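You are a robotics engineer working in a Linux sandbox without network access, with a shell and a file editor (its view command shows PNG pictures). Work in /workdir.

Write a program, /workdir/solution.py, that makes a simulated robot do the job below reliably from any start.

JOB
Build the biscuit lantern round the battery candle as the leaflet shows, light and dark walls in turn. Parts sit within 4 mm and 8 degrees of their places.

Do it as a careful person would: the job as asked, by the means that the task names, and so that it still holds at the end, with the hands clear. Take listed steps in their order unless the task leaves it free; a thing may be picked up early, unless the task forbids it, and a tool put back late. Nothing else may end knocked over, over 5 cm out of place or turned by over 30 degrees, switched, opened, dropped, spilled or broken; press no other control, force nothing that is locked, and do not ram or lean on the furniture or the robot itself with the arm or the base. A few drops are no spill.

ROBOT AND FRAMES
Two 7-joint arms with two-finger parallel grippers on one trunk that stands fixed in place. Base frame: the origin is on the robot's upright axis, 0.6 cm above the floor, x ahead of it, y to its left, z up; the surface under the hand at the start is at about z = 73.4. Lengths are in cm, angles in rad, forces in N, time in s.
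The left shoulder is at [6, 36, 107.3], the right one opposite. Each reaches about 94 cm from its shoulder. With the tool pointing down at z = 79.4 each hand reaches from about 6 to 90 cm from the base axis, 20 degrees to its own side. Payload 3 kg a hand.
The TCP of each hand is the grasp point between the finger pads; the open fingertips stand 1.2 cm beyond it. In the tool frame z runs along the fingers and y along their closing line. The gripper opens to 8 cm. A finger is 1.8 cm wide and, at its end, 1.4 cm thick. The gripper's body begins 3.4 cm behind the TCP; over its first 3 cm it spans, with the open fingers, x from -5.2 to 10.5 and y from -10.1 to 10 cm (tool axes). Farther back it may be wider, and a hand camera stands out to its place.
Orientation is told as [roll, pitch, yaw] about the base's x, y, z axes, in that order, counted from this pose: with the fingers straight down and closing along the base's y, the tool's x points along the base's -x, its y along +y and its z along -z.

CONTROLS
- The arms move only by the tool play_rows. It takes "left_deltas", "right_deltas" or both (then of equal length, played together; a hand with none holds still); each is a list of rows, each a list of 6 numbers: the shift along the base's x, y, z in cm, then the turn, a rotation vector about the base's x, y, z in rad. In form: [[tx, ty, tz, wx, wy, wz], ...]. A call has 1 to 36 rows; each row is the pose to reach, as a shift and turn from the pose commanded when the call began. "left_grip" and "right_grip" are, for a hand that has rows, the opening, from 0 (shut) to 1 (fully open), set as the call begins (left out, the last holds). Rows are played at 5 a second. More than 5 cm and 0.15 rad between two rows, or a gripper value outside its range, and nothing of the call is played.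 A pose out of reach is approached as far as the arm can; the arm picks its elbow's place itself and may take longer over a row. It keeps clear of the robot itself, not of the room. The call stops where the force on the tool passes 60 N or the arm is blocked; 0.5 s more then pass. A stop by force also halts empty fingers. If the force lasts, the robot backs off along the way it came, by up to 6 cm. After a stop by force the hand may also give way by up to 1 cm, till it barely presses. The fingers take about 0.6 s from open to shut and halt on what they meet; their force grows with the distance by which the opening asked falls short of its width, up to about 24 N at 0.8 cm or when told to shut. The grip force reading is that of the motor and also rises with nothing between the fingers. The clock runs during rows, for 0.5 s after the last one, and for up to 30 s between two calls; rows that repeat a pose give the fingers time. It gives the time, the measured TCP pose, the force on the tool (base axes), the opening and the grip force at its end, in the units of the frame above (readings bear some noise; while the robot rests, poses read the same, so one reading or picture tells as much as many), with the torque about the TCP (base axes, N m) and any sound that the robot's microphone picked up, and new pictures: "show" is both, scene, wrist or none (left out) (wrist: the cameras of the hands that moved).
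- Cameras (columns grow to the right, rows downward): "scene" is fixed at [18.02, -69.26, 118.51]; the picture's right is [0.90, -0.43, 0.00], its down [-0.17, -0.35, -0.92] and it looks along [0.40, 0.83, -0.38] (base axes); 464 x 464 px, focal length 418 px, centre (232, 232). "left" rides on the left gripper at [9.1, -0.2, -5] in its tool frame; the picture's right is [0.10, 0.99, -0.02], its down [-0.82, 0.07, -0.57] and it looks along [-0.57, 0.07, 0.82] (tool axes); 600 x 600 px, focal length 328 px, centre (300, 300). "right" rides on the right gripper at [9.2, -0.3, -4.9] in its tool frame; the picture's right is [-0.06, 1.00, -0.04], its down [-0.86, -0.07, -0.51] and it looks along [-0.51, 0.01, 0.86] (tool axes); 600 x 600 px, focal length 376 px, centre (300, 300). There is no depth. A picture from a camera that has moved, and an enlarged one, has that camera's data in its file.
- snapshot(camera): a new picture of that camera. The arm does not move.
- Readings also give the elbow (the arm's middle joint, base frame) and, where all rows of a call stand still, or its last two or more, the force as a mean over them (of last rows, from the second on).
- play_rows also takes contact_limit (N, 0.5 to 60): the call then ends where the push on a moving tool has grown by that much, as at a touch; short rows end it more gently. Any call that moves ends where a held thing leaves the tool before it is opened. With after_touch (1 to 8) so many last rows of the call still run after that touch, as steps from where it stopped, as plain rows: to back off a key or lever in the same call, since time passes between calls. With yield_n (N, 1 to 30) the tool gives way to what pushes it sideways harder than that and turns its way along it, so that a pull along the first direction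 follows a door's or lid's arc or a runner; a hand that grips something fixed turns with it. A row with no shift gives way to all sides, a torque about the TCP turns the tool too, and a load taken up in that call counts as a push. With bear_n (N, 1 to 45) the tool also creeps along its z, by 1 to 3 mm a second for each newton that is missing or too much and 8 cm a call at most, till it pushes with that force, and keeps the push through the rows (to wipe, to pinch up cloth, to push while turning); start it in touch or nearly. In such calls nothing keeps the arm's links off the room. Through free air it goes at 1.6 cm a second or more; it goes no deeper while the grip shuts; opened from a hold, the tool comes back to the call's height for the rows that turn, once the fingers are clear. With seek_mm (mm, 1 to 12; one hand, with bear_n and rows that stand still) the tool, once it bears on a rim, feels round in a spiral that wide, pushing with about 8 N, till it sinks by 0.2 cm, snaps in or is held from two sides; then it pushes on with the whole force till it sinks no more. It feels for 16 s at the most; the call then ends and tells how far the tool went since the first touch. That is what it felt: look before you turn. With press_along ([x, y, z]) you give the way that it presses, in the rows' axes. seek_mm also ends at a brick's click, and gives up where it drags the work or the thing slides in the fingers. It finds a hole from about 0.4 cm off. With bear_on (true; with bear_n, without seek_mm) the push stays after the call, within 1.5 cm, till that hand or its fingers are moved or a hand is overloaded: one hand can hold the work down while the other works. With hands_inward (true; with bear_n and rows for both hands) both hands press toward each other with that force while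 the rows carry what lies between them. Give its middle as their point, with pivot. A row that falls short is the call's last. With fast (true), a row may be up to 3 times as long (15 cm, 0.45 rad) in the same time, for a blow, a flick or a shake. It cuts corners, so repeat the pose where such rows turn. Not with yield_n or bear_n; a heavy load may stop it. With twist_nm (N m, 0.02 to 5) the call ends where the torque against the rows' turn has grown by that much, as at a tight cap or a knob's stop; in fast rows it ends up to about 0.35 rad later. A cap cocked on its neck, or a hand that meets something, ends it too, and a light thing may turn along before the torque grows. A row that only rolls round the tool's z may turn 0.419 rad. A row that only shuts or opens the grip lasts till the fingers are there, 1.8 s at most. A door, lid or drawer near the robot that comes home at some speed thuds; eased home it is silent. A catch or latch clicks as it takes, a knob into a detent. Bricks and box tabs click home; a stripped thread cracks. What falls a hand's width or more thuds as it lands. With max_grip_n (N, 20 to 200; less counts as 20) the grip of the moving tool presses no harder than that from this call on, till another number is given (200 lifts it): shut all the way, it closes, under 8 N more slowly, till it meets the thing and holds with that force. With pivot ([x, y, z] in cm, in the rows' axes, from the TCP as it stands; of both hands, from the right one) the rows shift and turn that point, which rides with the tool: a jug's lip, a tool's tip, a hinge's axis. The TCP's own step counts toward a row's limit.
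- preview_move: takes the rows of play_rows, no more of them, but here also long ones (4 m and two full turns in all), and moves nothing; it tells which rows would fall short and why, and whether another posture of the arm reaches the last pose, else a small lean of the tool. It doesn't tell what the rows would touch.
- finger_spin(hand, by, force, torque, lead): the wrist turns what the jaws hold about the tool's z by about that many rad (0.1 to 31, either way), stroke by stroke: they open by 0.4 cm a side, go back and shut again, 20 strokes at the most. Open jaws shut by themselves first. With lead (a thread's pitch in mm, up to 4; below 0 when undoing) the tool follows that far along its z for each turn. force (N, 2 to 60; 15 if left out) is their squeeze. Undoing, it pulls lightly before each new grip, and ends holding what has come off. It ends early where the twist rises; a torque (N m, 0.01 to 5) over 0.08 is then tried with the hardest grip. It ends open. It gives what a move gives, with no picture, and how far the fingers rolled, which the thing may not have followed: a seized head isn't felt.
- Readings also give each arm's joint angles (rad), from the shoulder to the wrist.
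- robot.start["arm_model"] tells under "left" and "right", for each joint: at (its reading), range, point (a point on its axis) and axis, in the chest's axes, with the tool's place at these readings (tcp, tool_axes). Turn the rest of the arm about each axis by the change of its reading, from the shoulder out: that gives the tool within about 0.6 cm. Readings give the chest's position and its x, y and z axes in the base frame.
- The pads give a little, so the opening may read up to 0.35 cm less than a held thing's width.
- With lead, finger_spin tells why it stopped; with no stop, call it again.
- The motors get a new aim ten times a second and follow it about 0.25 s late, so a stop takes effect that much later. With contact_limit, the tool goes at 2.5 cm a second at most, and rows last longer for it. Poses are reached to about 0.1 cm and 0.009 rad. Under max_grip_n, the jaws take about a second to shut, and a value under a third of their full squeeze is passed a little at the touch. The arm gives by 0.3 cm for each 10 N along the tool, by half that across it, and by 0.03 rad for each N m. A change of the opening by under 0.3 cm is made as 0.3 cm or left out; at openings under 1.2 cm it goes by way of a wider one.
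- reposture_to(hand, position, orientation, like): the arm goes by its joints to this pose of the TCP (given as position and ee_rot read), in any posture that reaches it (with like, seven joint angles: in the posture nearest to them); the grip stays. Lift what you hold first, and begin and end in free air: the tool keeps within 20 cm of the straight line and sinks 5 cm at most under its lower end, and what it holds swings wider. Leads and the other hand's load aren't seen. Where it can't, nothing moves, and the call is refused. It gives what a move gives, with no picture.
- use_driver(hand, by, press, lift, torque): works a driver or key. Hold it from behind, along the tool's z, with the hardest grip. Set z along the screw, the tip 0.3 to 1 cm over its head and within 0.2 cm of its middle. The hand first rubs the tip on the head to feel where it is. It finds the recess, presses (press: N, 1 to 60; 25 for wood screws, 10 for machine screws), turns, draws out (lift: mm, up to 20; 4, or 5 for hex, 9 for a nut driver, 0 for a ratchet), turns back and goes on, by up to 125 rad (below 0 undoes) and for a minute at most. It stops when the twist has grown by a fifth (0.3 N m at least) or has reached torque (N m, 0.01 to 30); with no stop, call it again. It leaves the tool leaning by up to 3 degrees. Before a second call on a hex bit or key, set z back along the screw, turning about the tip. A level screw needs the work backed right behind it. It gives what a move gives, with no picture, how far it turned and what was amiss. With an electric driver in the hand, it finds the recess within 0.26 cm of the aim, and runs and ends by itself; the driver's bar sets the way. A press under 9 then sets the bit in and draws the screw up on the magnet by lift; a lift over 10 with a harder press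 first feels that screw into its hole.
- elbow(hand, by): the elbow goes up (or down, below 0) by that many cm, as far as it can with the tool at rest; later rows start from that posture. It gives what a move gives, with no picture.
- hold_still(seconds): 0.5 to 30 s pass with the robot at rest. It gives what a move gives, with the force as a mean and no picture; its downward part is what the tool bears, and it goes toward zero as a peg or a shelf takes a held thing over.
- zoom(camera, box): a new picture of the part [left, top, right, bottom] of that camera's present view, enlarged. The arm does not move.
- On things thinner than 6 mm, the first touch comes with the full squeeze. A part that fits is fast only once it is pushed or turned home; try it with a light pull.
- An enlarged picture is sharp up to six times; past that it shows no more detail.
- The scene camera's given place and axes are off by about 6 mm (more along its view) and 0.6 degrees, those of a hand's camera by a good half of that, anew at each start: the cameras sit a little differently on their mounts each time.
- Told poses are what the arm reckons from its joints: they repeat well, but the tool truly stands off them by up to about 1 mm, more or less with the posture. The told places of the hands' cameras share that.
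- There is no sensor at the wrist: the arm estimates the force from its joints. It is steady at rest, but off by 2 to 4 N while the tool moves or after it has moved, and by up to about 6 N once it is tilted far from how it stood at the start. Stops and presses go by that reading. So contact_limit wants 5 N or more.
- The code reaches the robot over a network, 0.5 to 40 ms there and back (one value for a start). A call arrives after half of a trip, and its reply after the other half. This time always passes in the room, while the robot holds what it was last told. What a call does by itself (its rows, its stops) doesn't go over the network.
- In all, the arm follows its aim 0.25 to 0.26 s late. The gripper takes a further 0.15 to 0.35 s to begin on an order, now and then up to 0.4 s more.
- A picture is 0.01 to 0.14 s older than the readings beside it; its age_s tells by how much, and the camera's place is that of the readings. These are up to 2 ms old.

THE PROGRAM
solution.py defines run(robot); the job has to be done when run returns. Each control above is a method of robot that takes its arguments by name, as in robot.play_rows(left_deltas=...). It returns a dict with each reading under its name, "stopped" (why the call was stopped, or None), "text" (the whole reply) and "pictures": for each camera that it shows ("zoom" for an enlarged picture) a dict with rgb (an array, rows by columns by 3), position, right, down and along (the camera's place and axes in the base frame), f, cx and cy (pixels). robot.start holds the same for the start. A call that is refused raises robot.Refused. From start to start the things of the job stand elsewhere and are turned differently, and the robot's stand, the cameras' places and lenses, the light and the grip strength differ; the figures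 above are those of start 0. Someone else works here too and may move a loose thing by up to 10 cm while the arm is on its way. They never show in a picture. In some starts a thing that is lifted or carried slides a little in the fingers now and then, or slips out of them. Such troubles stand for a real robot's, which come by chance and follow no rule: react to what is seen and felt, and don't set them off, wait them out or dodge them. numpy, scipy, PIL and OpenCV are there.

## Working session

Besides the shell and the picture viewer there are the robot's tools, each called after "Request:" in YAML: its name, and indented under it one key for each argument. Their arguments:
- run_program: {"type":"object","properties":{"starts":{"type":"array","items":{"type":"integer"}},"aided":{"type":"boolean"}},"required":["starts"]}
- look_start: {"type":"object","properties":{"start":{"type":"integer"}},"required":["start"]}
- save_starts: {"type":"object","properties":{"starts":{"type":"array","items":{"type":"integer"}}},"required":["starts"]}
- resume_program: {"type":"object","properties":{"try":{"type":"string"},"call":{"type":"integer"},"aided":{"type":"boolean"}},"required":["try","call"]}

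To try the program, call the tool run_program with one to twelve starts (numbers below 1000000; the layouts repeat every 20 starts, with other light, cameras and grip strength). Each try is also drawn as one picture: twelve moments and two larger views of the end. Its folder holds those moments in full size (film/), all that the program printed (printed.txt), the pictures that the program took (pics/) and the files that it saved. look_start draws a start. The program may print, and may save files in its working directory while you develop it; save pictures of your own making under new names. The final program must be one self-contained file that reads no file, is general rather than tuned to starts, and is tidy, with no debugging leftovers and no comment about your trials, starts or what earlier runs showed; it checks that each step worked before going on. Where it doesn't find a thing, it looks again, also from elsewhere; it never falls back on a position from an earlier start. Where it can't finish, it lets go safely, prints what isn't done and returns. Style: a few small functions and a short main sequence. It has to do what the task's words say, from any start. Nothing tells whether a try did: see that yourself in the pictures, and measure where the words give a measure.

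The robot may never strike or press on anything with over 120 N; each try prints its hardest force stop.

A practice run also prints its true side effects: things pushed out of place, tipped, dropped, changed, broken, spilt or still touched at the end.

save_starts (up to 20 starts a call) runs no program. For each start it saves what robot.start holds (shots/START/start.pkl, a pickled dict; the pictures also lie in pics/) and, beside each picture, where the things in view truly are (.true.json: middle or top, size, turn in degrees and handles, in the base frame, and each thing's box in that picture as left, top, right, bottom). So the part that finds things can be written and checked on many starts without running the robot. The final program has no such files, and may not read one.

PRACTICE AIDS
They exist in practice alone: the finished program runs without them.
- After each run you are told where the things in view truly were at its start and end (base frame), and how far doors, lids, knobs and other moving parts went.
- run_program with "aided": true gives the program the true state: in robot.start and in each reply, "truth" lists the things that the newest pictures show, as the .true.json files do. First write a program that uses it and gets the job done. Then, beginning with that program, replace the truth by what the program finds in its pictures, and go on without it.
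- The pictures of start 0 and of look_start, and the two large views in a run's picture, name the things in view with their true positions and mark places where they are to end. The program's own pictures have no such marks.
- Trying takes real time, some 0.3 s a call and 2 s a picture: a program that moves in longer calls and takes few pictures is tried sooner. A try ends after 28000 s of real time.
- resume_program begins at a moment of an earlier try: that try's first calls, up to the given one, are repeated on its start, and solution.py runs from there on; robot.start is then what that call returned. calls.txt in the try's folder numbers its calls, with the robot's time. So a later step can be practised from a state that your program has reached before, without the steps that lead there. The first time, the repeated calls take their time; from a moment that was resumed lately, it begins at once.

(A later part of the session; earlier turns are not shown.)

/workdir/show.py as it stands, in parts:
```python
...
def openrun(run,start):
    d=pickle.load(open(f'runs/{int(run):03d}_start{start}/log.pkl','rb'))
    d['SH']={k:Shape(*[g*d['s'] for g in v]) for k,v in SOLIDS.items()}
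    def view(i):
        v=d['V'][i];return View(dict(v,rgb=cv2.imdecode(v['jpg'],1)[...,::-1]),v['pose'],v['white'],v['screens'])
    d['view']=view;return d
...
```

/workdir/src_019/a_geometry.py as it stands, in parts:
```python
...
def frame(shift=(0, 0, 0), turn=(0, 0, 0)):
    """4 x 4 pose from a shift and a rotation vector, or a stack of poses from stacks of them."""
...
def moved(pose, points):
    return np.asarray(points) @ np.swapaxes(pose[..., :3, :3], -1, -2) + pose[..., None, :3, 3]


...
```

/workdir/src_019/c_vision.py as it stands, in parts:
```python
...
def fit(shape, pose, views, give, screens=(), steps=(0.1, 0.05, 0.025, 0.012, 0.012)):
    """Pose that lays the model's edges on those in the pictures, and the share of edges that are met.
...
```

Request:
run_program:
  starts: [405,412,413,410,315,317,314,316,318,319]

```text
start 405: the program ran to its end; ended at 2076 s after 1076 calls; force stops 0; side effects: none; picture: runs/019_start405/film.png
truly, at the start (base frame, cm): battery candle middle [45.6, -0.2, 75.5], turned -90.0 degrees; star wall middle [55.4, 23.2, 78.7], turned 104.0 degrees; arch wall middle [63.2, 24.6, 78.7], turned 100.0 degrees; star wall middle [72.5, 15.4, 78.7], turned -93.0 degrees; arch wall middle [63.2, 14.6, 78.7], turned 103.0 degrees; star wall middle [74.3, 23.4, 78.7], turned 89.0 degrees; arch wall middle [57.2, 16.3, 78.7], turned -93.0 degrees; lantern roof middle [71.3, -18.3, 77.7], turned -86.0 degrees; large ring biscuit middle [55.6, -29.3, 75.0], turned 58.0 degrees; small ring biscuit middle [47.2, -11.6, 75.1], turned 99.0 degrees; meringue dome middle [50.8, 26.3, 75.6], turned -88.0 degrees; crescent topper middle [49.3, -25.9, 77.4], turned 60.0 degrees; lantern base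 middle [66.4, 0.3, 75.9], turned -93.0 degrees; wooden parts board middle [64.4, 0.4, 74.6], turned -93.0 degrees; cookie pack middle [55.7, -37.5, 78.0], turned -99.0 degrees; folded teal t-shirt middle [68.7, 49.3, 76.3], turned -92.0 degrees
truly, at the end (base frame, cm): battery candle middle [66.4, 0.2, 78.0], turned -30.0 degrees; star wall middle [54.5, 15.1, 75.3], turned -2.0 degrees; arch wall middle [63.2, 24.6, 78.7], turned 100.0 degrees; star wall middle [68.5, -3.9, 80.5], turned 27.0 degrees; arch wall middle [63.2, 14.6, 78.7], turned 103.0 degrees; star wall middle [68.8, 4.0, 80.5], turned 147.0 degrees; arch wall middle [57.7, 16.3, 78.7], turned -93.0 degrees; lantern roof middle [71.3, -18.3, 77.7], turned -86.0 degrees; large ring biscuit middle [55.6, -29.3, 75.0], turned 59.0 degrees; small ring biscuit middle [47.2, -11.6, 75.1], turned 99.0 degrees; meringue dome middle [50.8, 26.3, 75.6], turned -88.0 degrees; crescent topper middle [49.3, -25.9, 77.4], turned 60.0 degrees; cookie pack middle [55.7, -37.5, 78.0], turned -99.0 degrees; cookie pack middle [48.0, -48.9, 75.1], turned -86.0 degrees; cookie pack middle [61.1, -48.5, 75.1], turned -95.0 degrees; brown carton left bottom flap middle [48.3, -62.3, 74.4], turned to 0.0 degrees (shut 90.0, open 0.0)
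truly, parts that move: brown carton left bottom flap turns from 90 (shut) to 0 (open) degrees: 0 at the start, 0 to 0 on the way, 0 at the end
Trouble: injected
Trouble: the star wall cannot be gripped where it is
Trouble: the star wall cannot be gripped where it is
Trouble: the star wall cannot be gripped where it is
Trouble: the star wall cannot be gripped where it is
Trouble: the star wall cannot be gripped where it is
Trouble: the star wall cannot be gripped where it is
Trouble: the star wall cannot be gripped where it is
Trouble: the star wall cannot be gripped where it is
Trouble: the star wall cannot be gripped where it is
Trouble: the star wall cannot be gripped where it is
Trouble: the star wall cannot be gripped where it is
Trouble: the star wall cannot be gripped where it is
Not done: star wall, arch wall, arch wall, arch wall, roof, large ring, small ring, dome, crescent (the star wall cannot be gripped where it is)

start 412: the program ran to its end; ended at 1253 s after 749 calls; force stops 0; side effects: none; picture: runs/019_start412/film.png
truly, at the start (base frame, cm): battery candle middle [52.8, 1.5, 77.7], turned 114.0 degrees; star wall middle [61.3, 34.2, 80.3], turned -82.0 degrees; arch wall middle [51.8, 35.5, 80.3], turned -87.0 degrees; star wall middle [58.2, 27.1, 80.3], turned -81.0 degrees; arch wall middle [52.2, 26.8, 80.3], turned 93.0 degrees; star wall middle [66.2, 36.8, 80.3], turned 93.0 degrees; arch wall middle [68.2, 27.6, 80.3], turned 93.0 degrees; lantern roof middle [75.2, -14.0, 79.2], turned -12.0 degrees; large ring biscuit middle [60.5, -18.6, 76.6], turned 61.0 degrees; small ring biscuit middle [57.7, -6.8, 76.6], turned -18.0 degrees; meringue dome middle [48.2, -4.9, 77.0], turned -109.0 degrees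; crescent topper middle [49.7, -17.5, 79.0], turned 16.0 degrees; cookie pack middle [56.4, -26.9, 79.1], turned -101.0 degrees; cookie pack middle [73.0, -26.8, 76.6], turned -98.0 degrees; cookie pack middle [63.7, -36.0, 76.6], turned -86.0 degrees; lantern base middle [63.5, 11.2, 77.4], turned -87.0 degrees
truly, at the end (base frame, cm): battery candle middle [63.5, 11.1, 79.6], turned 85.0 degrees; star wall middle [66.1, 7.0, 82.2], turned 32.0 degrees; arch wall middle [61.3, 6.8, 82.2], turned -28.0 degrees; star wall middle [58.8, 11.0, 82.2], turned -88.0 degrees; arch wall middle [68.4, 11.3, 82.2], turned -88.0 degrees; star wall middle [65.7, 15.4, 82.2], turned 152.0 degrees; arch wall middle [61.0, 15.2, 82.2], turned -148.0 degrees; lantern roof middle [63.4, 11.2, 89.2], turned 92.0 degrees; large ring biscuit middle [63.4, 11.2, 88.0], turned 179.0 degrees; small ring biscuit middle [63.5, 11.2, 89.3], turned -16.0 degrees; meringue dome middle [63.4, 11.2, 91.0], turned -146.0 degrees; crescent topper middle [63.5, 11.1, 93.1], turned 92.0 degrees; cookie pack middle [51.0, -39.8, 76.6], turned -84.0 degrees; brown carton left bottom flap middle [47.4, -54.5, 75.8], turned to 0.0 degrees (shut 90.0, open 0.0); brown carton front bottom flap middle [47.5, -58.1, 75.1], turned to 0.0 degrees (shut 90.0, open 0.0); brown carton left wall middle [55.8, -53.4, 75.8], turned to 2.0 degrees (shut 90.0, open 0.0)
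truly, parts that move: brown carton left bottom flap turns from 90 (shut) to 0 (open) degrees: 0 at the start, 0 to 0 on the way, 0 at the end; brown carton front bottom flap turns from 90 (shut) to 0 (open) degrees: 0 at the start, 0 to 0 on the way, 0 at the end; brown carton left wall turns from 90 (shut) to 0 (open) degrees: 2 at the start, 2 to 2 on the way, 2 at the end
Trouble: injected
The lantern is built.

start 413: the program ran to its end; ended at 1083 s after 723 calls; force stops 0; side effects: none; picture: runs/019_start413/film.png
truly, at the start (base frame, cm): 
truly, at the end (base frame, cm): battery candle middle [71.8, 4.8, 77.9], turned -52.0 degrees; star wall middle [67.0, 4.6, 80.5], turned -88.0 degrees; arch wall middle [69.3, 8.9, 80.5], turned -148.0 degrees; star wall middle [74.3, 0.8, 80.5], turned 32.0 degrees; arch wall middle [76.5, 5.0, 80.5], turned 92.0 degrees; star wall middle [74.0, 9.0, 80.5], turned 152.0 degrees; arch wall middle [69.6, 0.6, 80.5], turned 152.0 degrees; lantern roof middle [71.7, 4.9, 87.5], turned -88.0 degrees; large ring biscuit middle [71.7, 4.9, 86.2], turned -9.0 degrees; small ring biscuit middle [71.7, 4.9, 87.5], turned 47.0 degrees; meringue dome middle [71.7, 4.9, 89.2], turned 75.0 degrees; crescent topper middle [71.7, 4.9, 91.3], turned 92.0 degrees; cookie pack middle [57.7, -42.1, 75.0], turned -110.0 degrees; cookie pack middle [63.3, -34.0, 75.0], turned -110.0 degrees; brown carton left bottom flap middle [59.6, -59.1, 74.2], turned to 0.0 degrees (shut 90.0, open 0.0); brown carton front bottom flap middle [59.3, -62.6, 73.5], turned to 0.0 degrees (shut 90.0, open 0.0)
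truly, parts that move: brown carton left bottom flap turns from 90 (shut) to 0 (open) degrees: 0 at the start, 0 to 0 on the way, 0 at the end; brown carton front bottom flap turns from 90 (shut) to 0 (open) degrees: 0 at the start, 0 to 0 on the way, 0 at the end
Trouble: injected
The lantern is built.

start 410: the program ran to its end; ended at 1254 s after 810 calls; force stops 0; side effects: none; picture: runs/019_start410/film.png
truly, at the start (base frame, cm): battery candle middle [59.7, 21.4, 77.4], turned -102.0 degrees; star wall middle [79.0, 17.0, 79.9], turned 89.0 degrees; arch wall middle [69.4, 27.3, 79.9], turned 70.0 degrees; star wall middle [62.8, 24.5, 79.9], turned -88.0 degrees; arch wall middle [64.1, 17.3, 79.9], turned 89.0 degrees; star wall middle [79.2, 25.2, 79.9], turned 89.0 degrees; arch wall middle [71.5, 17.2, 79.9], turned -91.0 degrees; lantern roof middle [83.1, -21.1, 78.9], turned -142.0 degrees; large ring biscuit middle [66.9, -16.3, 76.4], turned 8.0 degrees; small ring biscuit middle [64.4, -25.9, 76.4], turned -145.0 degrees; meringue dome middle [54.1, -9.9, 76.3], turned -66.0 degrees; crescent topper middle [60.0, -20.8, 78.6], turned -73.0 degrees; cookie pack middle [61.9, -35.3, 78.9], turned -41.0 degrees; lantern base middle [73.6, 2.0, 77.2], turned -91.0 degrees; cookie pack middle [76.7, -34.8, 76.5], turned -118.0 degrees; wooden parts board middle [71.7, 2.1, 75.9], turned -91.0 degrees
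truly, at the end (base frame, cm): battery candle middle [73.8, 2.0, 79.2], turned 124.0 degrees; star wall middle [69.3, 2.0, 81.7], turned 90.0 degrees; arch wall middle [71.6, -2.0, 81.7], turned -30.0 degrees; star wall middle [76.0, 5.8, 81.7], turned -30.0 degrees; arch wall middle [71.5, 5.8, 81.7], turned -150.0 degrees; star wall middle [76.0, -2.1, 81.7], turned -150.0 degrees; arch wall middle [78.3, 2.0, 81.7], turned -90.0 degrees; lantern roof middle [73.7, 2.0, 88.2], turned -150.0 degrees; large ring biscuit middle [73.7, 2.1, 87.0], turned 43.0 degrees; small ring biscuit middle [73.7, 2.0, 88.2], turned -37.0 degrees; meringue dome middle [73.8, 2.1, 89.9], turned -153.0 degrees; crescent topper middle [73.7, 2.1, 91.9], turned 90.0 degrees; cookie pack middle [56.3, -45.2, 76.5], turned -107.0 degrees; cookie pack middle [61.9, -35.3, 78.9], turned -41.0 degrees; brown carton left bottom flap middle [58.1, -61.2, 75.7], turned to 0.0 degrees (shut 90.0, open 0.0); brown carton front bottom flap middle [57.6, -64.7, 75.1], turned to 0.0 degrees (shut 90.0, open 0.0)
truly, parts that move: brown carton left bottom flap turns from 90 (shut) to 0 (open) degrees: 0 at the start, 0 to 0 on the way, 0 at the end; brown carton front bottom flap turns from 90 (shut) to 0 (open) degrees: 0 at the start, 0 to 0 on the way, 0 at the end
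Trouble: injected
The lantern is built.

start 315: the program ran to its end; ended at 1032 s after 643 calls; force stops 0; side effects: none; picture: runs/019_start315/film.png
truly, at the start (base frame, cm): battery candle middle [63.7, 20.0, 76.2], turned 76.0 degrees; star wall middle [75.0, 12.5, 78.8], turned -92.0 degrees; arch wall middle [68.9, 20.6, 78.8], turned 80.0 degrees; star wall middle [65.5, 10.8, 78.8], turned 93.0 degrees; arch wall middle [59.6, 21.6, 78.8], turned 88.0 degrees; star wall middle [74.0, 21.7, 78.8], turned 89.0 degrees; arch wall middle [56.9, 14.5, 78.8], turned -82.0 degrees; lantern roof middle [74.1, -19.8, 77.8], turned -170.0 degrees; large ring biscuit middle [54.5, 2.8, 75.2], turned 9.0 degrees; small ring biscuit middle [55.4, -13.6, 75.2], turned -146.0 degrees; meringue dome middle [47.8, -20.7, 75.0], turned -166.0 degrees; crescent topper middle [53.2, -30.2, 77.5], turned -47.0 degrees; lantern base middle [69.1, -3.2, 76.0], turned -92.0 degrees; cookie pack middle [56.9, -40.9, 75.9], turned 47.0 degrees; wooden parts board middle [67.1, -3.1, 74.6], turned -92.0 degrees; cookie pack middle [69.0, -40.9, 75.1], turned -114.0 degrees
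truly, at the end (base frame, cm): 
The lantern is built.

start 317: the program ran to its end; ended at 1114 s after 720 calls; force stops 0; side effects: none; picture: runs/019_start317/film.png
truly, at the start (base frame, cm): battery candle middle [58.8, 11.3, 77.9], turned 25.0 degrees; star wall middle [67.2, 11.6, 80.5], turned -95.0 degrees; arch wall middle [73.9, 20.6, 80.5], turned 72.0 degrees; star wall middle [84.4, 7.9, 80.5], turned 72.0 degrees; arch wall middle [75.1, 10.8, 80.5], turned 85.0 degrees; star wall middle [82.0, 20.0, 80.5], turned 94.0 degrees; arch wall middle [69.6, 19.2, 80.5], turned -110.0 degrees; lantern roof middle [82.8, -22.5, 79.4], turned -36.0 degrees; large ring biscuit middle [87.1, -12.7, 76.8], turned -156.0 degrees; small ring biscuit middle [71.6, -24.8, 76.8], turned 12.0 degrees; meringue dome middle [71.8, 7.2, 77.2], turned -44.0 degrees; crescent topper middle [60.5, -29.2, 79.1], turned -31.0 degrees; cookie pack middle [61.0, -43.7, 76.8], turned -82.0 degrees; lantern base middle [76.1, -5.5, 77.6], turned -95.0 degrees; wooden parts board middle [74.1, -5.3, 76.2], turned -95.0 degrees; folded teal t-shirt middle [80.2, 43.4, 77.9], turned -94.0 degrees
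truly, at the end (base frame, cm): battery candle middle [76.1, -5.5, 79.8], turned 56.0 degrees; star wall middle [78.1, -9.9, 82.4], turned -156.0 degrees; arch wall middle [80.8, -6.1, 82.4], turned 84.0 degrees; star wall middle [78.9, -1.6, 82.4], turned -36.0 degrees; arch wall middle [74.2, -1.2, 82.4], turned -156.0 degrees; star wall middle [71.3, -5.0, 82.4], turned 83.0 degrees; arch wall middle [73.3, -9.4, 82.4], turned 144.0 degrees; lantern roof middle [76.0, -5.5, 89.4], turned -36.0 degrees; large ring biscuit middle [76.0, -5.6, 88.1], turned -153.0 degrees; small ring biscuit middle [76.0, -5.5, 89.4], turned 40.0 degrees; meringue dome middle [75.9, -5.5, 91.2], turned 45.0 degrees; crescent topper middle [76.1, -5.6, 93.3], turned 84.0 degrees; cookie pack middle [57.1, -52.9, 76.8], turned -92.0 degrees; cookie pack middle [61.0, -43.7, 76.8], turned -82.0 degrees; brown carton left bottom flap middle [55.7, -67.3, 76.0], turned to 0.0 degrees (shut 90.0, open 0.0); cookie pack middle [69.0, -54.0, 76.8], turned -97.0 degrees
truly, parts that move: brown carton left bottom flap turns from 90 (shut) to 0 (open) degrees: 0 at the start, 0 to 0 on the way, 0 at the end
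The lantern is built.

start 314: the program ran to its end; ended at 1055 s after 717 calls; force stops 0; side effects: none; picture: runs/019_start314/film.png
truly, at the start (base frame, cm): battery candle middle [48.5, 19.1, 74.7], turned 68.0 degrees; star wall middle [56.6, 27.0, 78.2], turned 92.0 degrees; arch wall middle [66.1, 37.3, 78.2], turned 84.0 degrees; star wall middle [72.7, 30.3, 78.2], turned 97.0 degrees; arch wall middle [55.4, 36.8, 78.2], turned 98.0 degrees; star wall middle [69.4, 37.3, 78.2], turned 114.0 degrees; arch wall middle [65.4, 29.5, 78.2], turned 97.0 degrees; lantern roof middle [80.0, -5.9, 77.2], turned -47.0 degrees; large ring biscuit middle [59.9, 1.7, 74.8], turned 92.0 degrees; small ring biscuit middle [56.0, 11.2, 74.8], turned -139.0 degrees; meringue dome middle [49.8, 11.7, 74.1], turned -64.0 degrees; crescent topper middle [57.2, -12.8, 77.0], turned -139.0 degrees; cookie pack middle [64.0, -24.8, 75.9], turned 35.0 degrees; lantern base middle [69.4, 14.8, 75.6], turned -83.0 degrees; wooden parts board middle [67.5, 14.6, 74.3], turned -83.0 degrees; folded teal t-shirt middle [63.4, 63.5, 76.0], turned -82.0 degrees
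truly, at the end (base frame, cm): battery candle middle [69.2, 14.9, 77.5], turned 84.0 degrees; star wall middle [71.9, 11.2, 80.0], turned -144.0 degrees; arch wall middle [67.5, 10.7, 80.0], turned -25.0 degrees; star wall middle [71.0, 18.9, 80.0], turned 156.0 degrees; arch wall middle [66.7, 18.4, 80.0], turned -144.0 degrees; star wall middle [64.9, 14.3, 80.0], turned 96.0 degrees; arch wall middle [73.7, 15.3, 80.0], turned 96.0 degrees; lantern roof middle [69.2, 14.8, 86.5], turned 36.0 degrees; large ring biscuit middle [69.2, 14.8, 85.3], turned 56.0 degrees; small ring biscuit middle [69.2, 14.8, 86.5], turned -141.0 degrees; meringue dome middle [69.2, 14.8, 88.1], turned -65.0 degrees; crescent topper middle [69.2, 14.8, 90.1], turned -85.0 degrees; cookie pack middle [58.7, -35.7, 77.5], turned -70.0 degrees; brown carton left bottom flap middle [57.1, -52.8, 74.1], turned to 0.0 degrees (shut 90.0, open 0.0); brown carton front bottom flap middle [58.0, -56.2, 73.4], turned to 0.0 degrees (shut 90.0, open 0.0); brown carton left wall middle [65.0, -49.7, 74.1], turned to 2.0 degrees (shut 90.0, open 0.0)
truly, parts that move: brown carton left wall turns from 90 (shut) to 0 (open) degrees: 2 at the start, 2 to 2 on the way, 2 at the end; brown carton left bottom flap turns from 90 (shut) to 0 (open) degrees: 0 at the start, 0 to 0 on the way, 0 at the end; brown carton front bottom flap turns from 90 (shut) to 0 (open) degrees: 0 at the start, 0 to 0 on the way, 0 at the end
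The lantern is built.

start 316: the program ran to its end; ended at 1230 s after 805 calls; force stops 0; side effects: none; picture: runs/019_start316/film.png
truly, at the start (base frame, cm): battery candle middle [68.7, -1.6, 76.6], turned -129.0 degrees; star wall middle [64.8, 25.3, 79.1], turned -109.0 degrees; arch wall middle [76.7, 36.7, 79.1], turned 88.0 degrees; star wall middle [72.3, 25.7, 79.1], turned 82.0 degrees; arch wall middle [60.7, 35.5, 79.1], turned -107.0 degrees; star wall middle [69.0, 36.4, 79.1], turned 73.0 degrees; arch wall middle [78.1, 26.9, 79.1], turned 88.0 degrees; lantern roof middle [77.4, -14.9, 78.1], turned 112.0 degrees; large ring biscuit middle [59.7, 0.9, 75.5], turned 15.0 degrees; small ring biscuit middle [63.1, -8.1, 75.5], turned -38.0 degrees; meringue dome middle [61.5, -18.6, 75.4], turned -114.0 degrees; crescent topper middle [54.2, -12.5, 77.8], turned 93.0 degrees; cookie pack middle [62.1, -27.9, 75.7], turned -96.0 degrees; cookie pack middle [77.7, -28.8, 77.9], turned -98.0 degrees; lantern base middle [72.2, 11.7, 76.3], turned -92.0 degrees; cookie pack middle [55.2, -34.8, 75.7], turned -131.0 degrees
truly, at the end (base frame, cm): battery candle middle [72.0, 11.7, 78.4], turned -101.0 degrees; star wall middle [74.2, 7.6, 80.9], turned -152.0 degrees; arch wall middle [70.0, 15.8, 80.9], turned 28.0 degrees; star wall middle [67.5, 11.8, 80.9], turned 88.0 degrees; arch wall middle [69.6, 7.8, 80.9], turned 148.0 degrees; star wall middle [74.5, 15.5, 80.9], turned -32.0 degrees; arch wall middle [76.7, 11.5, 80.9], turned 88.0 degrees; lantern roof middle [72.0, 11.6, 87.6], turned -152.0 degrees; large ring biscuit middle [72.0, 11.6, 86.4], turned -32.0 degrees; small ring biscuit middle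 [72.0, 11.6, 87.6], turned -36.0 degrees; meringue dome middle [72.0, 11.6, 89.3], turned 159.0 degrees; crescent topper middle [72.0, 11.5, 91.3], turned 88.0 degrees; cookie pack middle [55.2, -34.8, 75.7], turned -131.0 degrees; brown carton front bottom flap middle [57.0, -54.3, 74.2], turned to 0.0 degrees (shut 90.0, open 0.0); brown carton left bottom flap middle [59.6, -51.9, 74.8], turned to 0.0 degrees (shut 90.0, open 0.0); brown carton back bottom flap middle [46.9, -65.4, 75.1], turned to 0.0 degrees (shut 90.0, open 0.0)
truly, parts that move: brown carton front bottom flap turns from 90 (shut) to 0 (open) degrees: 0 at the start, 0 to 0 on the way, 0 at the end; brown carton left bottom flap turns from 90 (shut) to 0 (open) degrees: 0 at the start, 0 to 0 on the way, 0 at the end; brown carton back bottom flap turns from 90 (shut) to 0 (open) degrees: 0 at the start, 0 to 0 on the way, 0 at the end
Trouble: the arch wall does not sit right
The lantern is built.

start 318: the program ran to its end; ended at 1158 s after 750 calls; force stops 0; side effects: none; picture: runs/019_start318/film.png
truly, at the start (base frame, cm): battery candle middle [49.7, -12.8, 75.7], turned 175.0 degrees; star wall middle [72.7, 19.1, 78.9], turned 90.0 degrees; arch wall middle [66.6, 28.3, 78.9], turned 92.0 degrees; star wall middle [57.4, 18.7, 78.9], turned 97.0 degrees; arch wall middle [65.2, 21.0, 78.9], turned 100.0 degrees; star wall middle [71.7, 28.7, 78.9], turned 86.0 degrees; arch wall middle [56.4, 28.6, 78.9], turned 79.0 degrees; lantern roof middle [77.9, -16.9, 77.8], turned -39.0 degrees; large ring biscuit middle [53.8, -2.9, 75.2], turned 98.0 degrees; small ring biscuit middle [50.6, -25.3, 74.8], turned 39.0 degrees; meringue dome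 middle [56.1, -14.7, 75.7], turned -64.0 degrees; crescent topper middle [53.7, -22.2, 77.6], turned -30.0 degrees; cookie pack middle [58.2, -36.1, 77.6], turned -80.0 degrees; cookie pack middle [69.5, -43.9, 77.6], turned -83.0 degrees; cookie pack middle [54.8, -46.9, 76.1], turned 96.0 degrees; cookie pack middle [76.1, -35.4, 75.3], turned -91.0 degrees
truly, at the end (base frame, cm): battery candle middle [69.9, 3.8, 78.2], turned -93.0 degrees; star wall middle [72.3, -0.2, 80.8], turned -148.0 degrees; arch wall middle [67.6, -0.4, 80.8], turned 151.0 degrees; star wall middle [65.1, 3.6, 80.8], turned 92.0 degrees; arch wall middle [74.5, 3.9, 80.8], turned 91.0 degrees; star wall middle [72.0, 7.9, 80.8], turned 152.0 degrees; arch wall middle [67.3, 7.8, 80.8], turned 31.0 degrees; lantern roof middle [69.8, 3.8, 87.7], turned -29.0 degrees; large ring biscuit middle [69.8, 3.8, 86.4], turned 103.0 degrees; small ring biscuit middle [69.7, 3.8, 87.7], turned 47.0 degrees; meringue dome middle [69.8, 3.8, 89.4], turned -93.0 degrees; crescent topper middle [69.7, 3.7, 91.6], turned 92.0 degrees; cookie pack middle [54.8, -46.9, 76.1], turned 96.0 degrees; cookie pack middle [58.2, -36.1, 77.6], turned -80.0 degrees; brown carton left bottom flap middle [51.7, -63.6, 74.4], turned to 0.0 degrees (shut 90.0, open 0.0); cookie pack middle [69.5, -43.9, 77.6], turned -83.0 degrees
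truly, parts that move: brown carton left wall turns from 90 (shut) to 0 (open) degrees: 2 at the start, 2 to 2 on the way, 2 at the end; brown carton left bottom flap turns from 90 (shut) to 0 (open) degrees: 0 at the start, 0 to 0 on the way, 0 at the end
Trouble: the small ring does not show in the fingers
Trouble: the small ring does not show in the fingers
The lantern is built.

start 319: the program ran to its end; ended at 966 s after 643 calls; force stops 0; side effects: none; picture: runs/019_start319/film.png
truly, at the start (base frame, cm): battery candle middle [56.4, -9.2, 77.5], turned 87.0 degrees; star wall middle [62.9, 25.1, 80.1], turned -92.0 degrees; arch wall middle [73.4, 33.0, 80.1], turned 86.0 degrees; star wall middle [57.1, 25.5, 80.1], turned 86.0 degrees; arch wall middle [56.0, 35.4, 80.1], turned -104.0 degrees; star wall middle [65.5, 33.6, 80.1], turned 86.0 degrees; arch wall middle [74.4, 23.5, 80.1], turned 68.0 degrees; lantern roof middle [74.2, -20.6, 79.0], turned -42.0 degrees; large ring biscuit middle [50.2, -7.7, 76.4], turned 89.0 degrees; small ring biscuit middle [45.3, 4.0, 75.9], turned 46.0 degrees; meringue dome middle [77.7, 27.8, 76.8], turned -73.0 degrees; crescent topper middle [50.0, -18.1, 78.7], turned -22.0 degrees; lantern base middle [66.2, 8.9, 77.2], turned -94.0 degrees; wooden parts board middle [64.2, 9.1, 75.8], turned -94.0 degrees; folded teal t-shirt middle [69.3, 57.9, 77.5], turned -93.0 degrees; folded teal t-shirt middle [69.9, 57.1, 75.5], turned -96.0 degrees
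truly, at the end (base frame, cm): battery candle middle [66.2, 9.0, 79.3], turned 133.0 degrees; star wall middle [61.5, 9.3, 81.9], turned -94.0 degrees; arch wall middle [64.1, 13.2, 81.9], turned 26.0 degrees; star wall middle [68.3, 4.7, 81.9], turned -154.0 degrees; arch wall middle [63.6, 5.0, 81.9], turned 146.0 degrees; star wall middle [68.8, 12.9, 81.9], turned -34.0 degrees; arch wall middle [70.9, 8.6, 81.9], turned -94.0 degrees; lantern roof middle [66.2, 8.9, 88.8], turned 85.0 degrees; large ring biscuit middle [66.2, 8.9, 87.6], turned 86.0 degrees; small ring biscuit middle [66.2, 8.9, 88.9], turned 29.0 degrees; meringue dome middle [66.2, 8.9, 90.6], turned -74.0 degrees; crescent topper middle [66.2, 8.9, 92.7], turned 85.0 degrees; cookie pack middle [46.0, -37.1, 76.3], turned -72.0 degrees; brown carton left bottom flap middle [47.0, -53.3, 75.6], turned to 0.0 degrees (shut 90.0, open 0.0); brown carton front bottom flap middle [46.4, -56.8, 75.0], turned to 0.0 degrees (shut 90.0, open 0.0); brown carton left wall middle [55.5, -54.0, 75.6], turned to 2.0 degrees (shut 90.0, open 0.0)
truly, parts that move: brown carton left bottom flap turns from 90 (shut) to 0 (open) degrees: 0 at the start, 0 to 0 on the way, 0 at the end; brown carton front bottom flap turns from 90 (shut) to 0 (open) degrees: 0 at the start, 0 to 0 on the way, 0 at the end; brown carton left wall turns from 90 (shut) to 0 (open) degrees: 2 at the start, 2 to 2 on the way, 2 at the end
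The lantern is built.
```

```bash
cd /workdir; cp -r src src_019; grep -B12 "TROUBLE" runs/019_start316/log.txt | grep -v feel | cut -c1-170; echo; grep -B7 "TROUBLE" runs/019_start318/log.txt | grep -v feel | cut -c1-170; grep "plan small" runs/019_start318/log.txt | cut -c1-170;  grep -h "NOT SEATED\|SEATED [sa][tr]" runs/019_start3*/log.txt | awk '{gsub(/[][|]/,""); printf "%s,%s,%s ", $(NF-5),$(NF-4),$(NF-3)}'
```

```text
 568.7 c377    fit#58 arch wall q0.87 col0.05 n1 [-0.01 -0.01 0.02 | -0.2 0.1 -0.2] 
 568.7 c377   slip [0.01 -0.00 -0.02 | 0.2 -0.1 0.2]
 573.1 c380    fit#59 base q0.66 col0.35 n6 [0.00 0.32 0.05 | -0.0 -0.0 -0.0] 
 573.1 c380    fit#60 arch wall q0.78 col0.05 n1 [0.00 0.03 -0.04 | 0.2 -0.3 0.3] 
 573.1 c380   slip [0.02 0.01 0.04 | -0.3 -0.2 -0.3]
 578.5 c382   play left {'contact_limit': 8} miss [-0.05 0.00 -0.05 | -0.1 0.1 0.1] gap 0.57 1.1 F [ 0.9 -0.8 -0.2] 
 578.5 c384    fit#61 base q0.68 col0.29 n4 [-0.01 -0.03 0.01 | 0.0 -0.0 -0.1] 
 578.5 c384    fit#62 arch wall q0.73 col0.03 n1 [0.02 0.06 -0.07 | 0.8 -0.4 0.2] 
 578.5 c384   slip [0.01 0.01 0.07 | -0.9 0.1 -0.2]
 583.5 c388    fit#63 base q0.68 col0.35 n4 [-0.00 0.02 0.01 | 0.0 -0.0 0.2] 
 583.5 c388    fit#64 arch wall q0.72 col0.09 n1 [-0.15 -0.38 0.06 | -0.6 0.7 -0.6] 
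 583.5 c388 NOT SEATED arch wall [0.05 -0.47 0.07 | -0.9 0.3 -0.6]
 583.5 c388 TROUBLE the arch wall does not sit right

 723.3 c475   play right {'contact_limit': 9} miss [-0.00 0.01 0.01 | 0.1 -0.0 -0.0] gap 5.1 0.1 F [0.4 0.7 0.4] 
 738.9 c489 PINCH 4.13 4.12 0.8 True 16s
 745.4 c493    fit#109 base q0.74 col0.08 n1 [-0.02 -0.02 0.06 | 0.0 0.0 -0.1] 
 745.4 c493    fit#110 roof q0.81 col0.48 n1 [-0.03 0.00 0.01 | -0.1 -0.1 0.0] 
 745.4 c493    fit#111 small ring q0.47 col0.32 n50 [-0.65 -0.46 -1.67 | 4.5 -3.4 -2.2] FAIL
 745.4 c493 TROUBLE the small ring does not show in the fingers
--
 853.7 c559    fit#117 base q0.72 col0.08 n1 [0.00 0.03 0.02 | 0.0 0.0 -0.1] 
 853.7 c559    fit#118 roof q0.83 col0.51 n1 [0.01 -0.01 -0.01 | 0.0 -0.0 0.1] 
 853.7 c559    fit#119 small ring q0.47 col0.37 n50 [-2.65 -1.21 -2.20 | -2.6 4.9 -1.7] 
 853.7 c559   slip [2.42 0.38 2.68 | -0.7 5.5 1.6]
 859.9 c562    fit#120 base q0.77 col0.13 n1 [0.02 0.00 0.01 | -0.0 -0.0 0.2] 
 859.9 c562    fit#121 roof q0.86 col0.48 n1 [0.02 0.01 -0.02 | -0.1 0.0 -0.2] 
 859.9 c562    fit#122 small ring q0.48 col0.32 n50 [-1.47 -0.80 0.16 | -8.0 11.8 -2.4] FAIL
 859.9 c562 TROUBLE the small ring does not show in the fingers
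  89.1 c52 plan small ring cost 1.77 right [ 50.54 -25.35  75.73  -0.    -0.24   0.     0.03] [70.09  3.98 88.53 -0.09  0.15  0.    0.56] 0.2s
  89.1 c52 plan small ring cost 1.77 right [ 50.54 -25.35  75.73  -0.    -0.24   0.     0.03] [70.09  3.98 88.53 -0.09  0.15  0.    0.56] 0.2s
  89.1 c52 plan small ring cost 1.77 right [ 50.54 -25.35  75.73  -0.    -0.24   0.     0.03] [70.09  3.98 88.53 -0.09  0.15  0.    0.56] 0.2s
 683.2 c456 plan small ring cost 2.13 right [ 50.54 -25.35  75.32  -0.05  -0.25   0.     0.28] [70.01  3.82 88.13 -0.09  0.15  0.    0.56] 0.1s
 710.8 c470 plan small ring cost 2.12 right [ 50.52 -25.31  75.29  -0.04  -0.25   0.     0.28] [69.99  3.82 88.07 -0.09  0.15  0.    0.56] 0.1s
 788.7 c522 plan small ring cost 2.09 right [ 50.38 -25.53  75.23  -0.01  -0.27   0.     0.31] [69.94  3.8  88.02 -0.09  0.15  0.    0.55] 0.1s
 819.7 c536 plan small ring cost 2.10 right [ 50.38 -25.53  75.29  -0.04  -0.24   0.     0.31] [69.98  3.8  88.15 -0.09  0.15  0.    0.55] 0.1s
 901.1 c590 plan small ring cost 2.08 right [ 50.34 -25.8   75.3   -0.04  -0.23   0.     0.31] [69.98  3.82 88.14 -0.09  0.15  0.    0.56] 0.1s
 934.1 c604 plan small ring cost 2.06 right [ 50.29 -25.77  75.26  -0.04  -0.23   0.     0.3 ] [69.98  3.82 88.13 -0.09  0.15  0.    0.56] 0.1s
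0.00,-0.02,0.06 -0.01,0.02,0.05 -0.08,0.04,0.08 0.05,-0.04,0.05 0.08,0.03,0.08 -0.04,0.04,0.06 0.02,0.00,-0.02 0.01,-0.02,0.06 -0.16,-0.04,0.01 -0.01,-0.07,0.05 0.10,0.12,0.03 0.04,-0.02,0.05 -0.16,0.02,0.01 0.03,0.00,0.04 -0.07,-0.05,0.06 -0.02,-0.10,-0.02 0.05,-0.47,0.07 -0.01,-0.13,0.07 -0.18,0.10,0.09 -0.04,0.15,0.09 -0.00,-0.08,-0.01 -0.03,0.02,-0.03 -0.01,-0.01,0.01 -0.01,0.07,0.07 0.01,-0.03,0.02 0.03,0.10,0.02 -0.04,-0.10,-0.05 0.01,0.01,0.04 -0.09,0.08,0.05 -0.02,0.02,0.07 -0.02,-0.02,-0.01 -0.06,-0.10,0.05 -0.13,0.04,0.03 0.03,-0.04,0.08 0.01,-0.00,0.08 -0.03,0.01,0.05 0.00,-0.03,0.03 -0.04,0.04,0.07 0.10,-0.04,0.09 
```

```bash
cd /workdir; grep -B6 "PINCH 4.1" runs/019_start318/log.txt | grep -E "feel|PINCH" | cut -c1-100; grep -A2 "TROUBLE" runs/019_start318/log.txt | grep feel; python3 show.py 19:316 59 64 19:318 107 111 119
```

```text
 730.9 c482   feel 4.22 2.0
 738.9 c489   feel 4.12 1.1
 738.9 c489 PINCH 4.13 4.12 0.8 True 16s
 839.6 c548   feel 4.12 1.4
 847.2 c555   feel 4.05 1.0
 847.2 c555 PINCH 4.13 4.05 1.5 True 15s
 953.1 c616   feel 4.1 0.1
 960.5 c623   feel 4.0 0.0
 967.9 c630   feel 4.0 2.6
 975.2 c637   feel 3.98 2.4
 975.2 c637 PINCH 4.13 3.98 2.4 True 29s
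 757.5 c499   feel 4.08 0.1
 872.3 c568   feel 4.03 0.1
```

View /workdir/v/a.jpg

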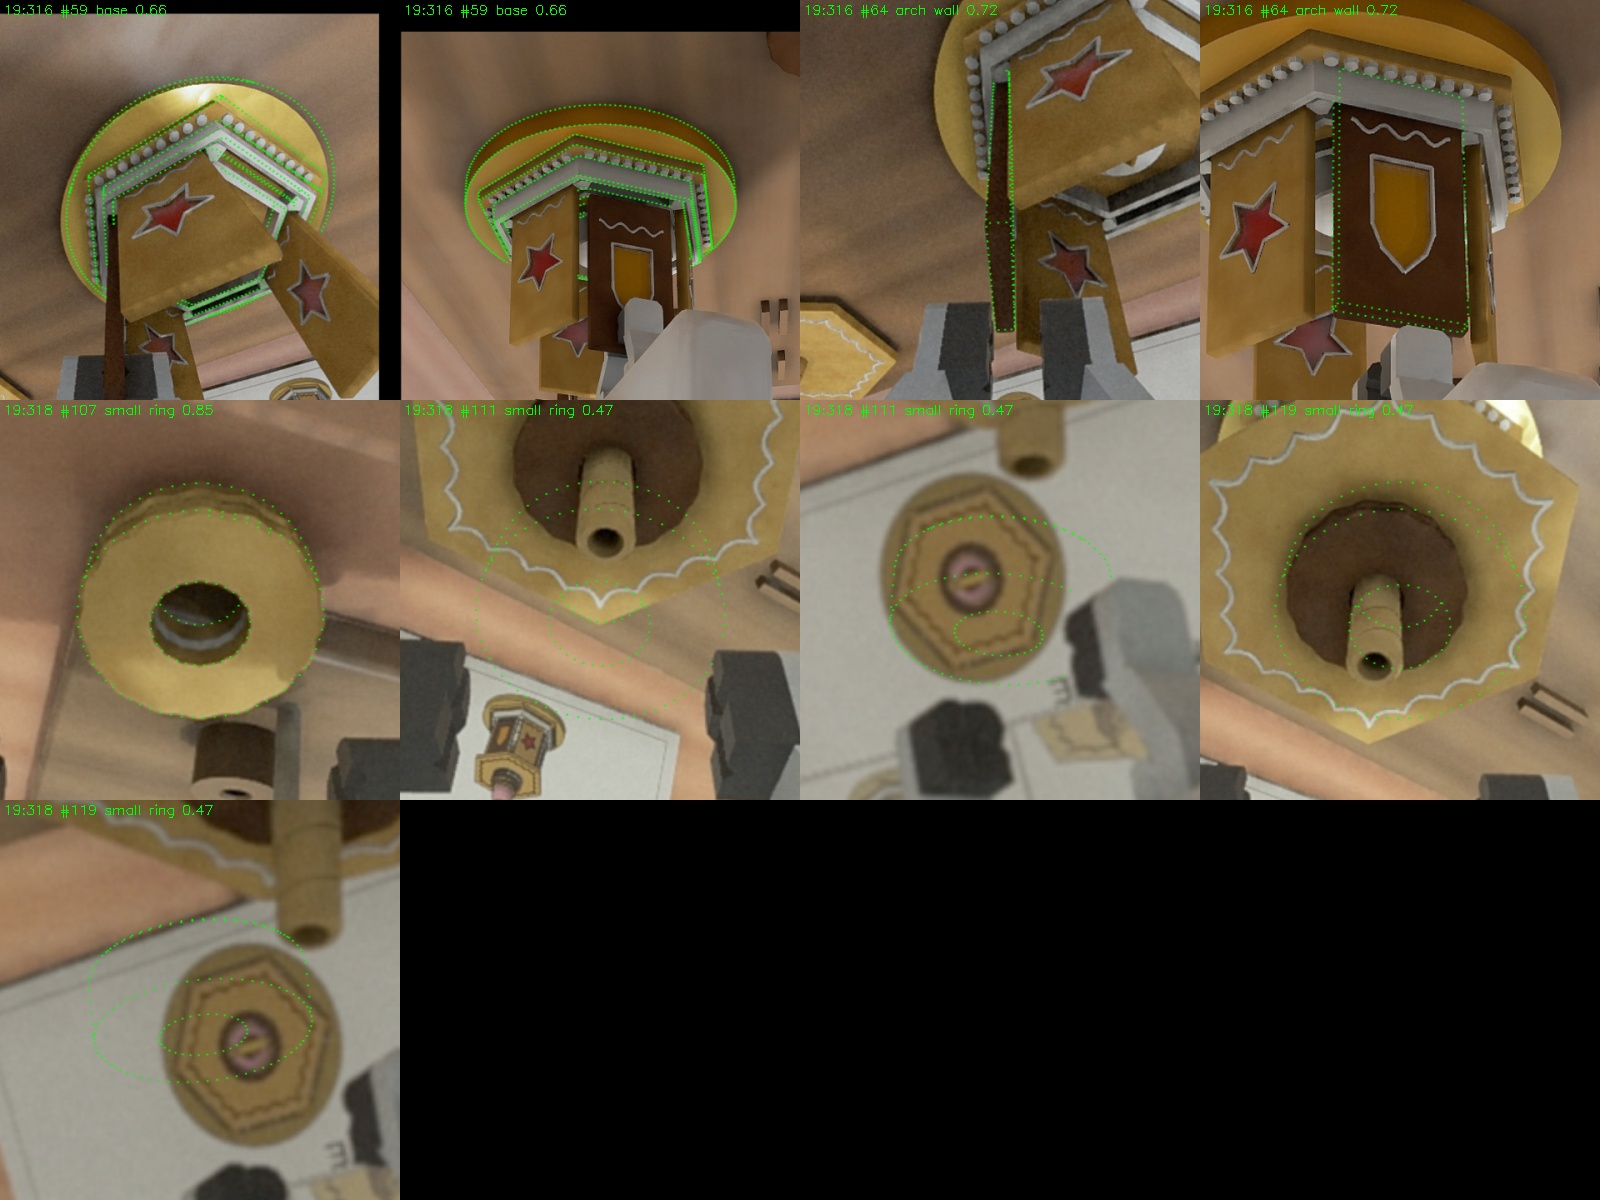

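```bash
cd /workdir; export OMP_NUM_THREADS=1
cat > t37.py <<'E'
from show import *
for s in sys.argv[1:]:
    d=openrun(19,s);R=d['R'];o=[]
    for i,r in enumerate(R):
        if r['kind'] not in('base','roof') or len(r['views'])!=2 or d['V'][r['views'][0]]['side']==d['V'][r['views'][1]]['side']: continue
        if r['kind']=='roof' and r['give'][0,0]!=.2 or r['kind']=='base' and R[i+1]['kind']=='roof' and R[i+1]['give'][0,0]==.2: continue
        V=[d['view'](i) for i in r['views']];sh=d['SH'][r['kind']]
        scr=[moved(T,d['SH'][k].triangles) for k,T in r['others'] if norm((T-r['after'])[:2,3])<9 and k!='holders']
        (a,qa),(b,qb)=[fit(sh,r['before'],[v],r['give'],scr) for v in V]
        e=(a-b)[:3,3];V[1].pose=frame(e)@V[1].pose;c,qc=fit(sh,a,V,r['give'],scr)
        o.append(f"{R[i+1]['kind'][:2]}{norm(e@V[1].pose[:3,:2])*10:.1f}:{qa*100:.0f},{qb*100:.0f},{r['q']*100:.0f}>{qc*100:.0f}")
    print(s,*o[1::2])
E
(python3 t37.py 316 317 > v/o1.txt &); python3 t37.py 314 318; sleep 8; cat v/o1.txt; cat runs/01[89]_start*/log.txt | awk '/feel/{if($4>1){g2=g1;f2=f1;g1=$4;f1=$5}} /PINCH/{if($4>1) printf "%.1f:%.2f/%.1f/%.1f ",$4,g2-g1,f2,f1}'
```

```text
314 ca1.8:83,87,74>85 ca1.8:81,85,72>83 st1.4:83,88,74>86 st0.2:84,85,85>85 st0.6:82,91,84>86 st0.3:82,88,84>85 st1.9:78,89,63>84 st1.7:79,84,69>81 ar1.0:79,85,65>81 ar0.9:73,80,71>78 ar0.4:72,83,74>75 ar0.8:74,85,74>81 ar1.0:69,79,69>74 ar1.5:71,80,66>76 ro0.5:75,76,75>76 ro0.6:74,78,76>77 la1.4:73,79,69>72 la0.9:74,83,78>78 sm0.9:75,80,72>77 sm1.1:74,82,72>77 do1.3:71,76,71>73 do1.0:72,76,72>75 cr0.5:77,71,73>75 cr0.9:74,74,75>76
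318 ca1.4:84,84,79>84 ca1.1:86,82,82>84 st1.8:75,90,66>81 st1.6:81,85,74>84 st1.8:82,87,68>85 st1.6:88,85,72>87 st2.2:71,92,63>80 st2.1:82,88,72>84 ar0.3:74,87,79>79 ar0.3:82,79,79>81 ar1.1:65,82,67>71 ar1.2:72,84,70>78 ar0.9:67,83,71>74 ar0.9:80,79,73>79 ro0.3:70,77,67>74 ro0.1:71,81,75>75 la0.4:84,77,75>81 la0.6:78,86,82>81 sm0.3:85,76,81>81 sm0.3:88,83,86>85 sm0.9:91,81,82>86 sm0.8:84,79,81>81 do0.8:83,81,81>82 do0.9:84,78,78>81 cr1.0:88,78,74>82 cr1.1:92,82,77>87
316 ca0.7:89,90,89>90 ca1.0:86,86,81>86 st0.8:85,93,86>89 st0.4:89,91,90>90 st0.7:89,94,90>91 st0.5:90,89,90>90 st2.3:90,83,70>86 st2.4:88,82,70>86 ar1.5:83,89,69>89 ar1.0:86,83,68>86 ar1.0:78,88,69>83 ar0.8:78,85,79>83 ar1.7:79,89,74>83 ar1.8:80,88,73>83 ro0.4:82,84,84>83 ro0.5:83,84,84>84 la0.7:80,89,84>86 la0.9:80,90,85>84 sm0.2:84,91,88>88 sm0.2:82,90,83>85 do2.0:79,89,66>84 do2.2:80,89,72>85 cr1.1:87,88,80>88 cr1.0:79,83,79>81
317 ca1.0:87,92,83>90 ca1.2:85,91,80>87 st2.1:88,88,70>89 st1.8:91,86,71>88 st1.4:85,92,73>88 st1.1:86,91,81>89 st0.1:88,81,84>86 st0.1:89,81,84>84 ar0.7:85,84,82>83 ar0.6:83,82,82>84 ar0.4:86,84,85>85 ar0.3:85,80,82>82 ar1.6:76,88,67>82 ar1.0:76,83,76>79 ro1.5:68,87,63>78 ro1.8:69,90,65>78 la2.1:77,82,64>79 la2.0:75,90,75>82 sm1.1:83,85,80>83 sm1.4:82,89,77>85 do0.5:86,78,81>82 do0.9:84,72,76>77 cr0.6:88,88,86>86 cr0.1:84,89,83>84
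3.4:0.00/2.8/3.9 1.3:0.02/1.3/3.1 5.3:0.02/2.6/3.5 4.0:0.02/1.7/3.2 3.4:0.03/1.8/3.3 3.3:0.05/1.3/3.0 3.4:0.00/2.6/3.6 1.3:0.00/2.7/3.6 5.3:0.00/1.8/3.0 3.9:0.02/1.3/3.0 3.3:0.00/2.5/3.5 3.4:0.00/2.2/2.1 1.3:0.00/2.0/2.4 5.2:0.00/1.8/2.4 3.9:0.00/1.8/2.3 3.3:0.03/1.4/2.3 3.4:0.00/2.3/2.6 3.4:0.00/1.9/2.7 1.3:0.01/1.7/2.8 5.2:0.00/2.4/2.8 3.9:0.00/2.6/2.9 3.3:0.00/1.9/2.3 3.6:0.00/1.4/2.4 1.4:0.02/1.0/1.9 5.6:0.01/1.8/2.2 4.2:0.00/1.9/2.4 3.5:0.02/0.9/2.0 3.5:0.00/2.0/2.6 1.4:0.00/1.9/2.1 5.5:0.00/1.8/2.4 4.1:0.00/1.5/2.2 3.5:0.00/1.9/2.5 3.5:0.00/1.1/2.2 1.4:0.00/1.0/2.2 5.5:0.02/1.6/2.3 4.1:0.03/1.5/1.9 3.5:0.00/1.1/1.9 5.6:0.02/2.0/3.3 3.6:0.02/3.2/4.2 4.6:-2.82/0.0/3.4 1.4:0.00/3.3/4.0 5.6:0.02/1.9/3.7 4.2:0.03/3.2/3.8 3.5:0.02/1.7/3.6 3.3:0.01/2.6/3.1 1.3:0.01/2.8/3.7 5.2:0.01/2.5/3.4 3.9:0.01/1.1/3.0 3.3:0.01/1.9/2.7 3.5:0.00/1.0/2.4 1.4:0.00/1.1/2.3 5.5:0.00/1.5/2.1 4.1:0.03/1.3/2.1 3.5:0.00/1.3/2.1 3.4:0.03/1.4/2.7 3.4:0.00/2.2/2.9 1.3:0.00/1.6/2.6 5.3:0.03/1.3/2.8 4.0:0.00/2.4/2.9 3.4:0.03/1.4/2.2 5.6:0.02/2.2/3.8 3.6:0.00/3.2/3.9 4.6:-2.82/0.0/3.2 1.4:0.00/2.9/4.1 5.6:0.02/2.5/3.5 4.2:0.00/2.5/4.1 3.5:0.05/1.8/2.9 3.5:0.00/1.9/2.4 1.4:0.03/1.1/2.1 5.5:0.00/1.1/2.6 4.1:0.10/2.0/1.1 4.1:0.07/1.4/1.0 4.1:0.02/2.6/2.4 3.5:0.02/1.2/2.2 3.5:0.02/2.0/3.2 1.4:0.02/1.9/2.7 5.5:0.02/1.3/2.5 4.1:0.05/2.1/2.7 3.5:0.03/2.1/3.1 3.4:0.00/1.4/3.8 3.4:0.00/2.3/2.2 1.3:0.00/1.4/2.3 1.3:0.00/1.3/2.5 5.2:0.02/1.5/2.2 3.9:0.02/2.0/2.0 3.3:0.02/1.4/1.9 3.6:0.00/2.8/4.0 4.6:0.03/1.4/2.8 4.6:0.03/1.7/2.3 1.4:0.03/3.3/3.7 5.6:0.03/2.1/3.3 4.2:0.00/3.3/3.7 3.5:0.03/1.5/3.1 3.5:0.03/1.1/2.8 1.4:0.00/2.8/3.3 5.5:0.00/2.2/3.2 4.1:0.03/2.0/2.9 3.5:0.00/1.5/2.8 3.9:0.03/1.8/2.6 3.9:0.03/2.0/2.7 
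```

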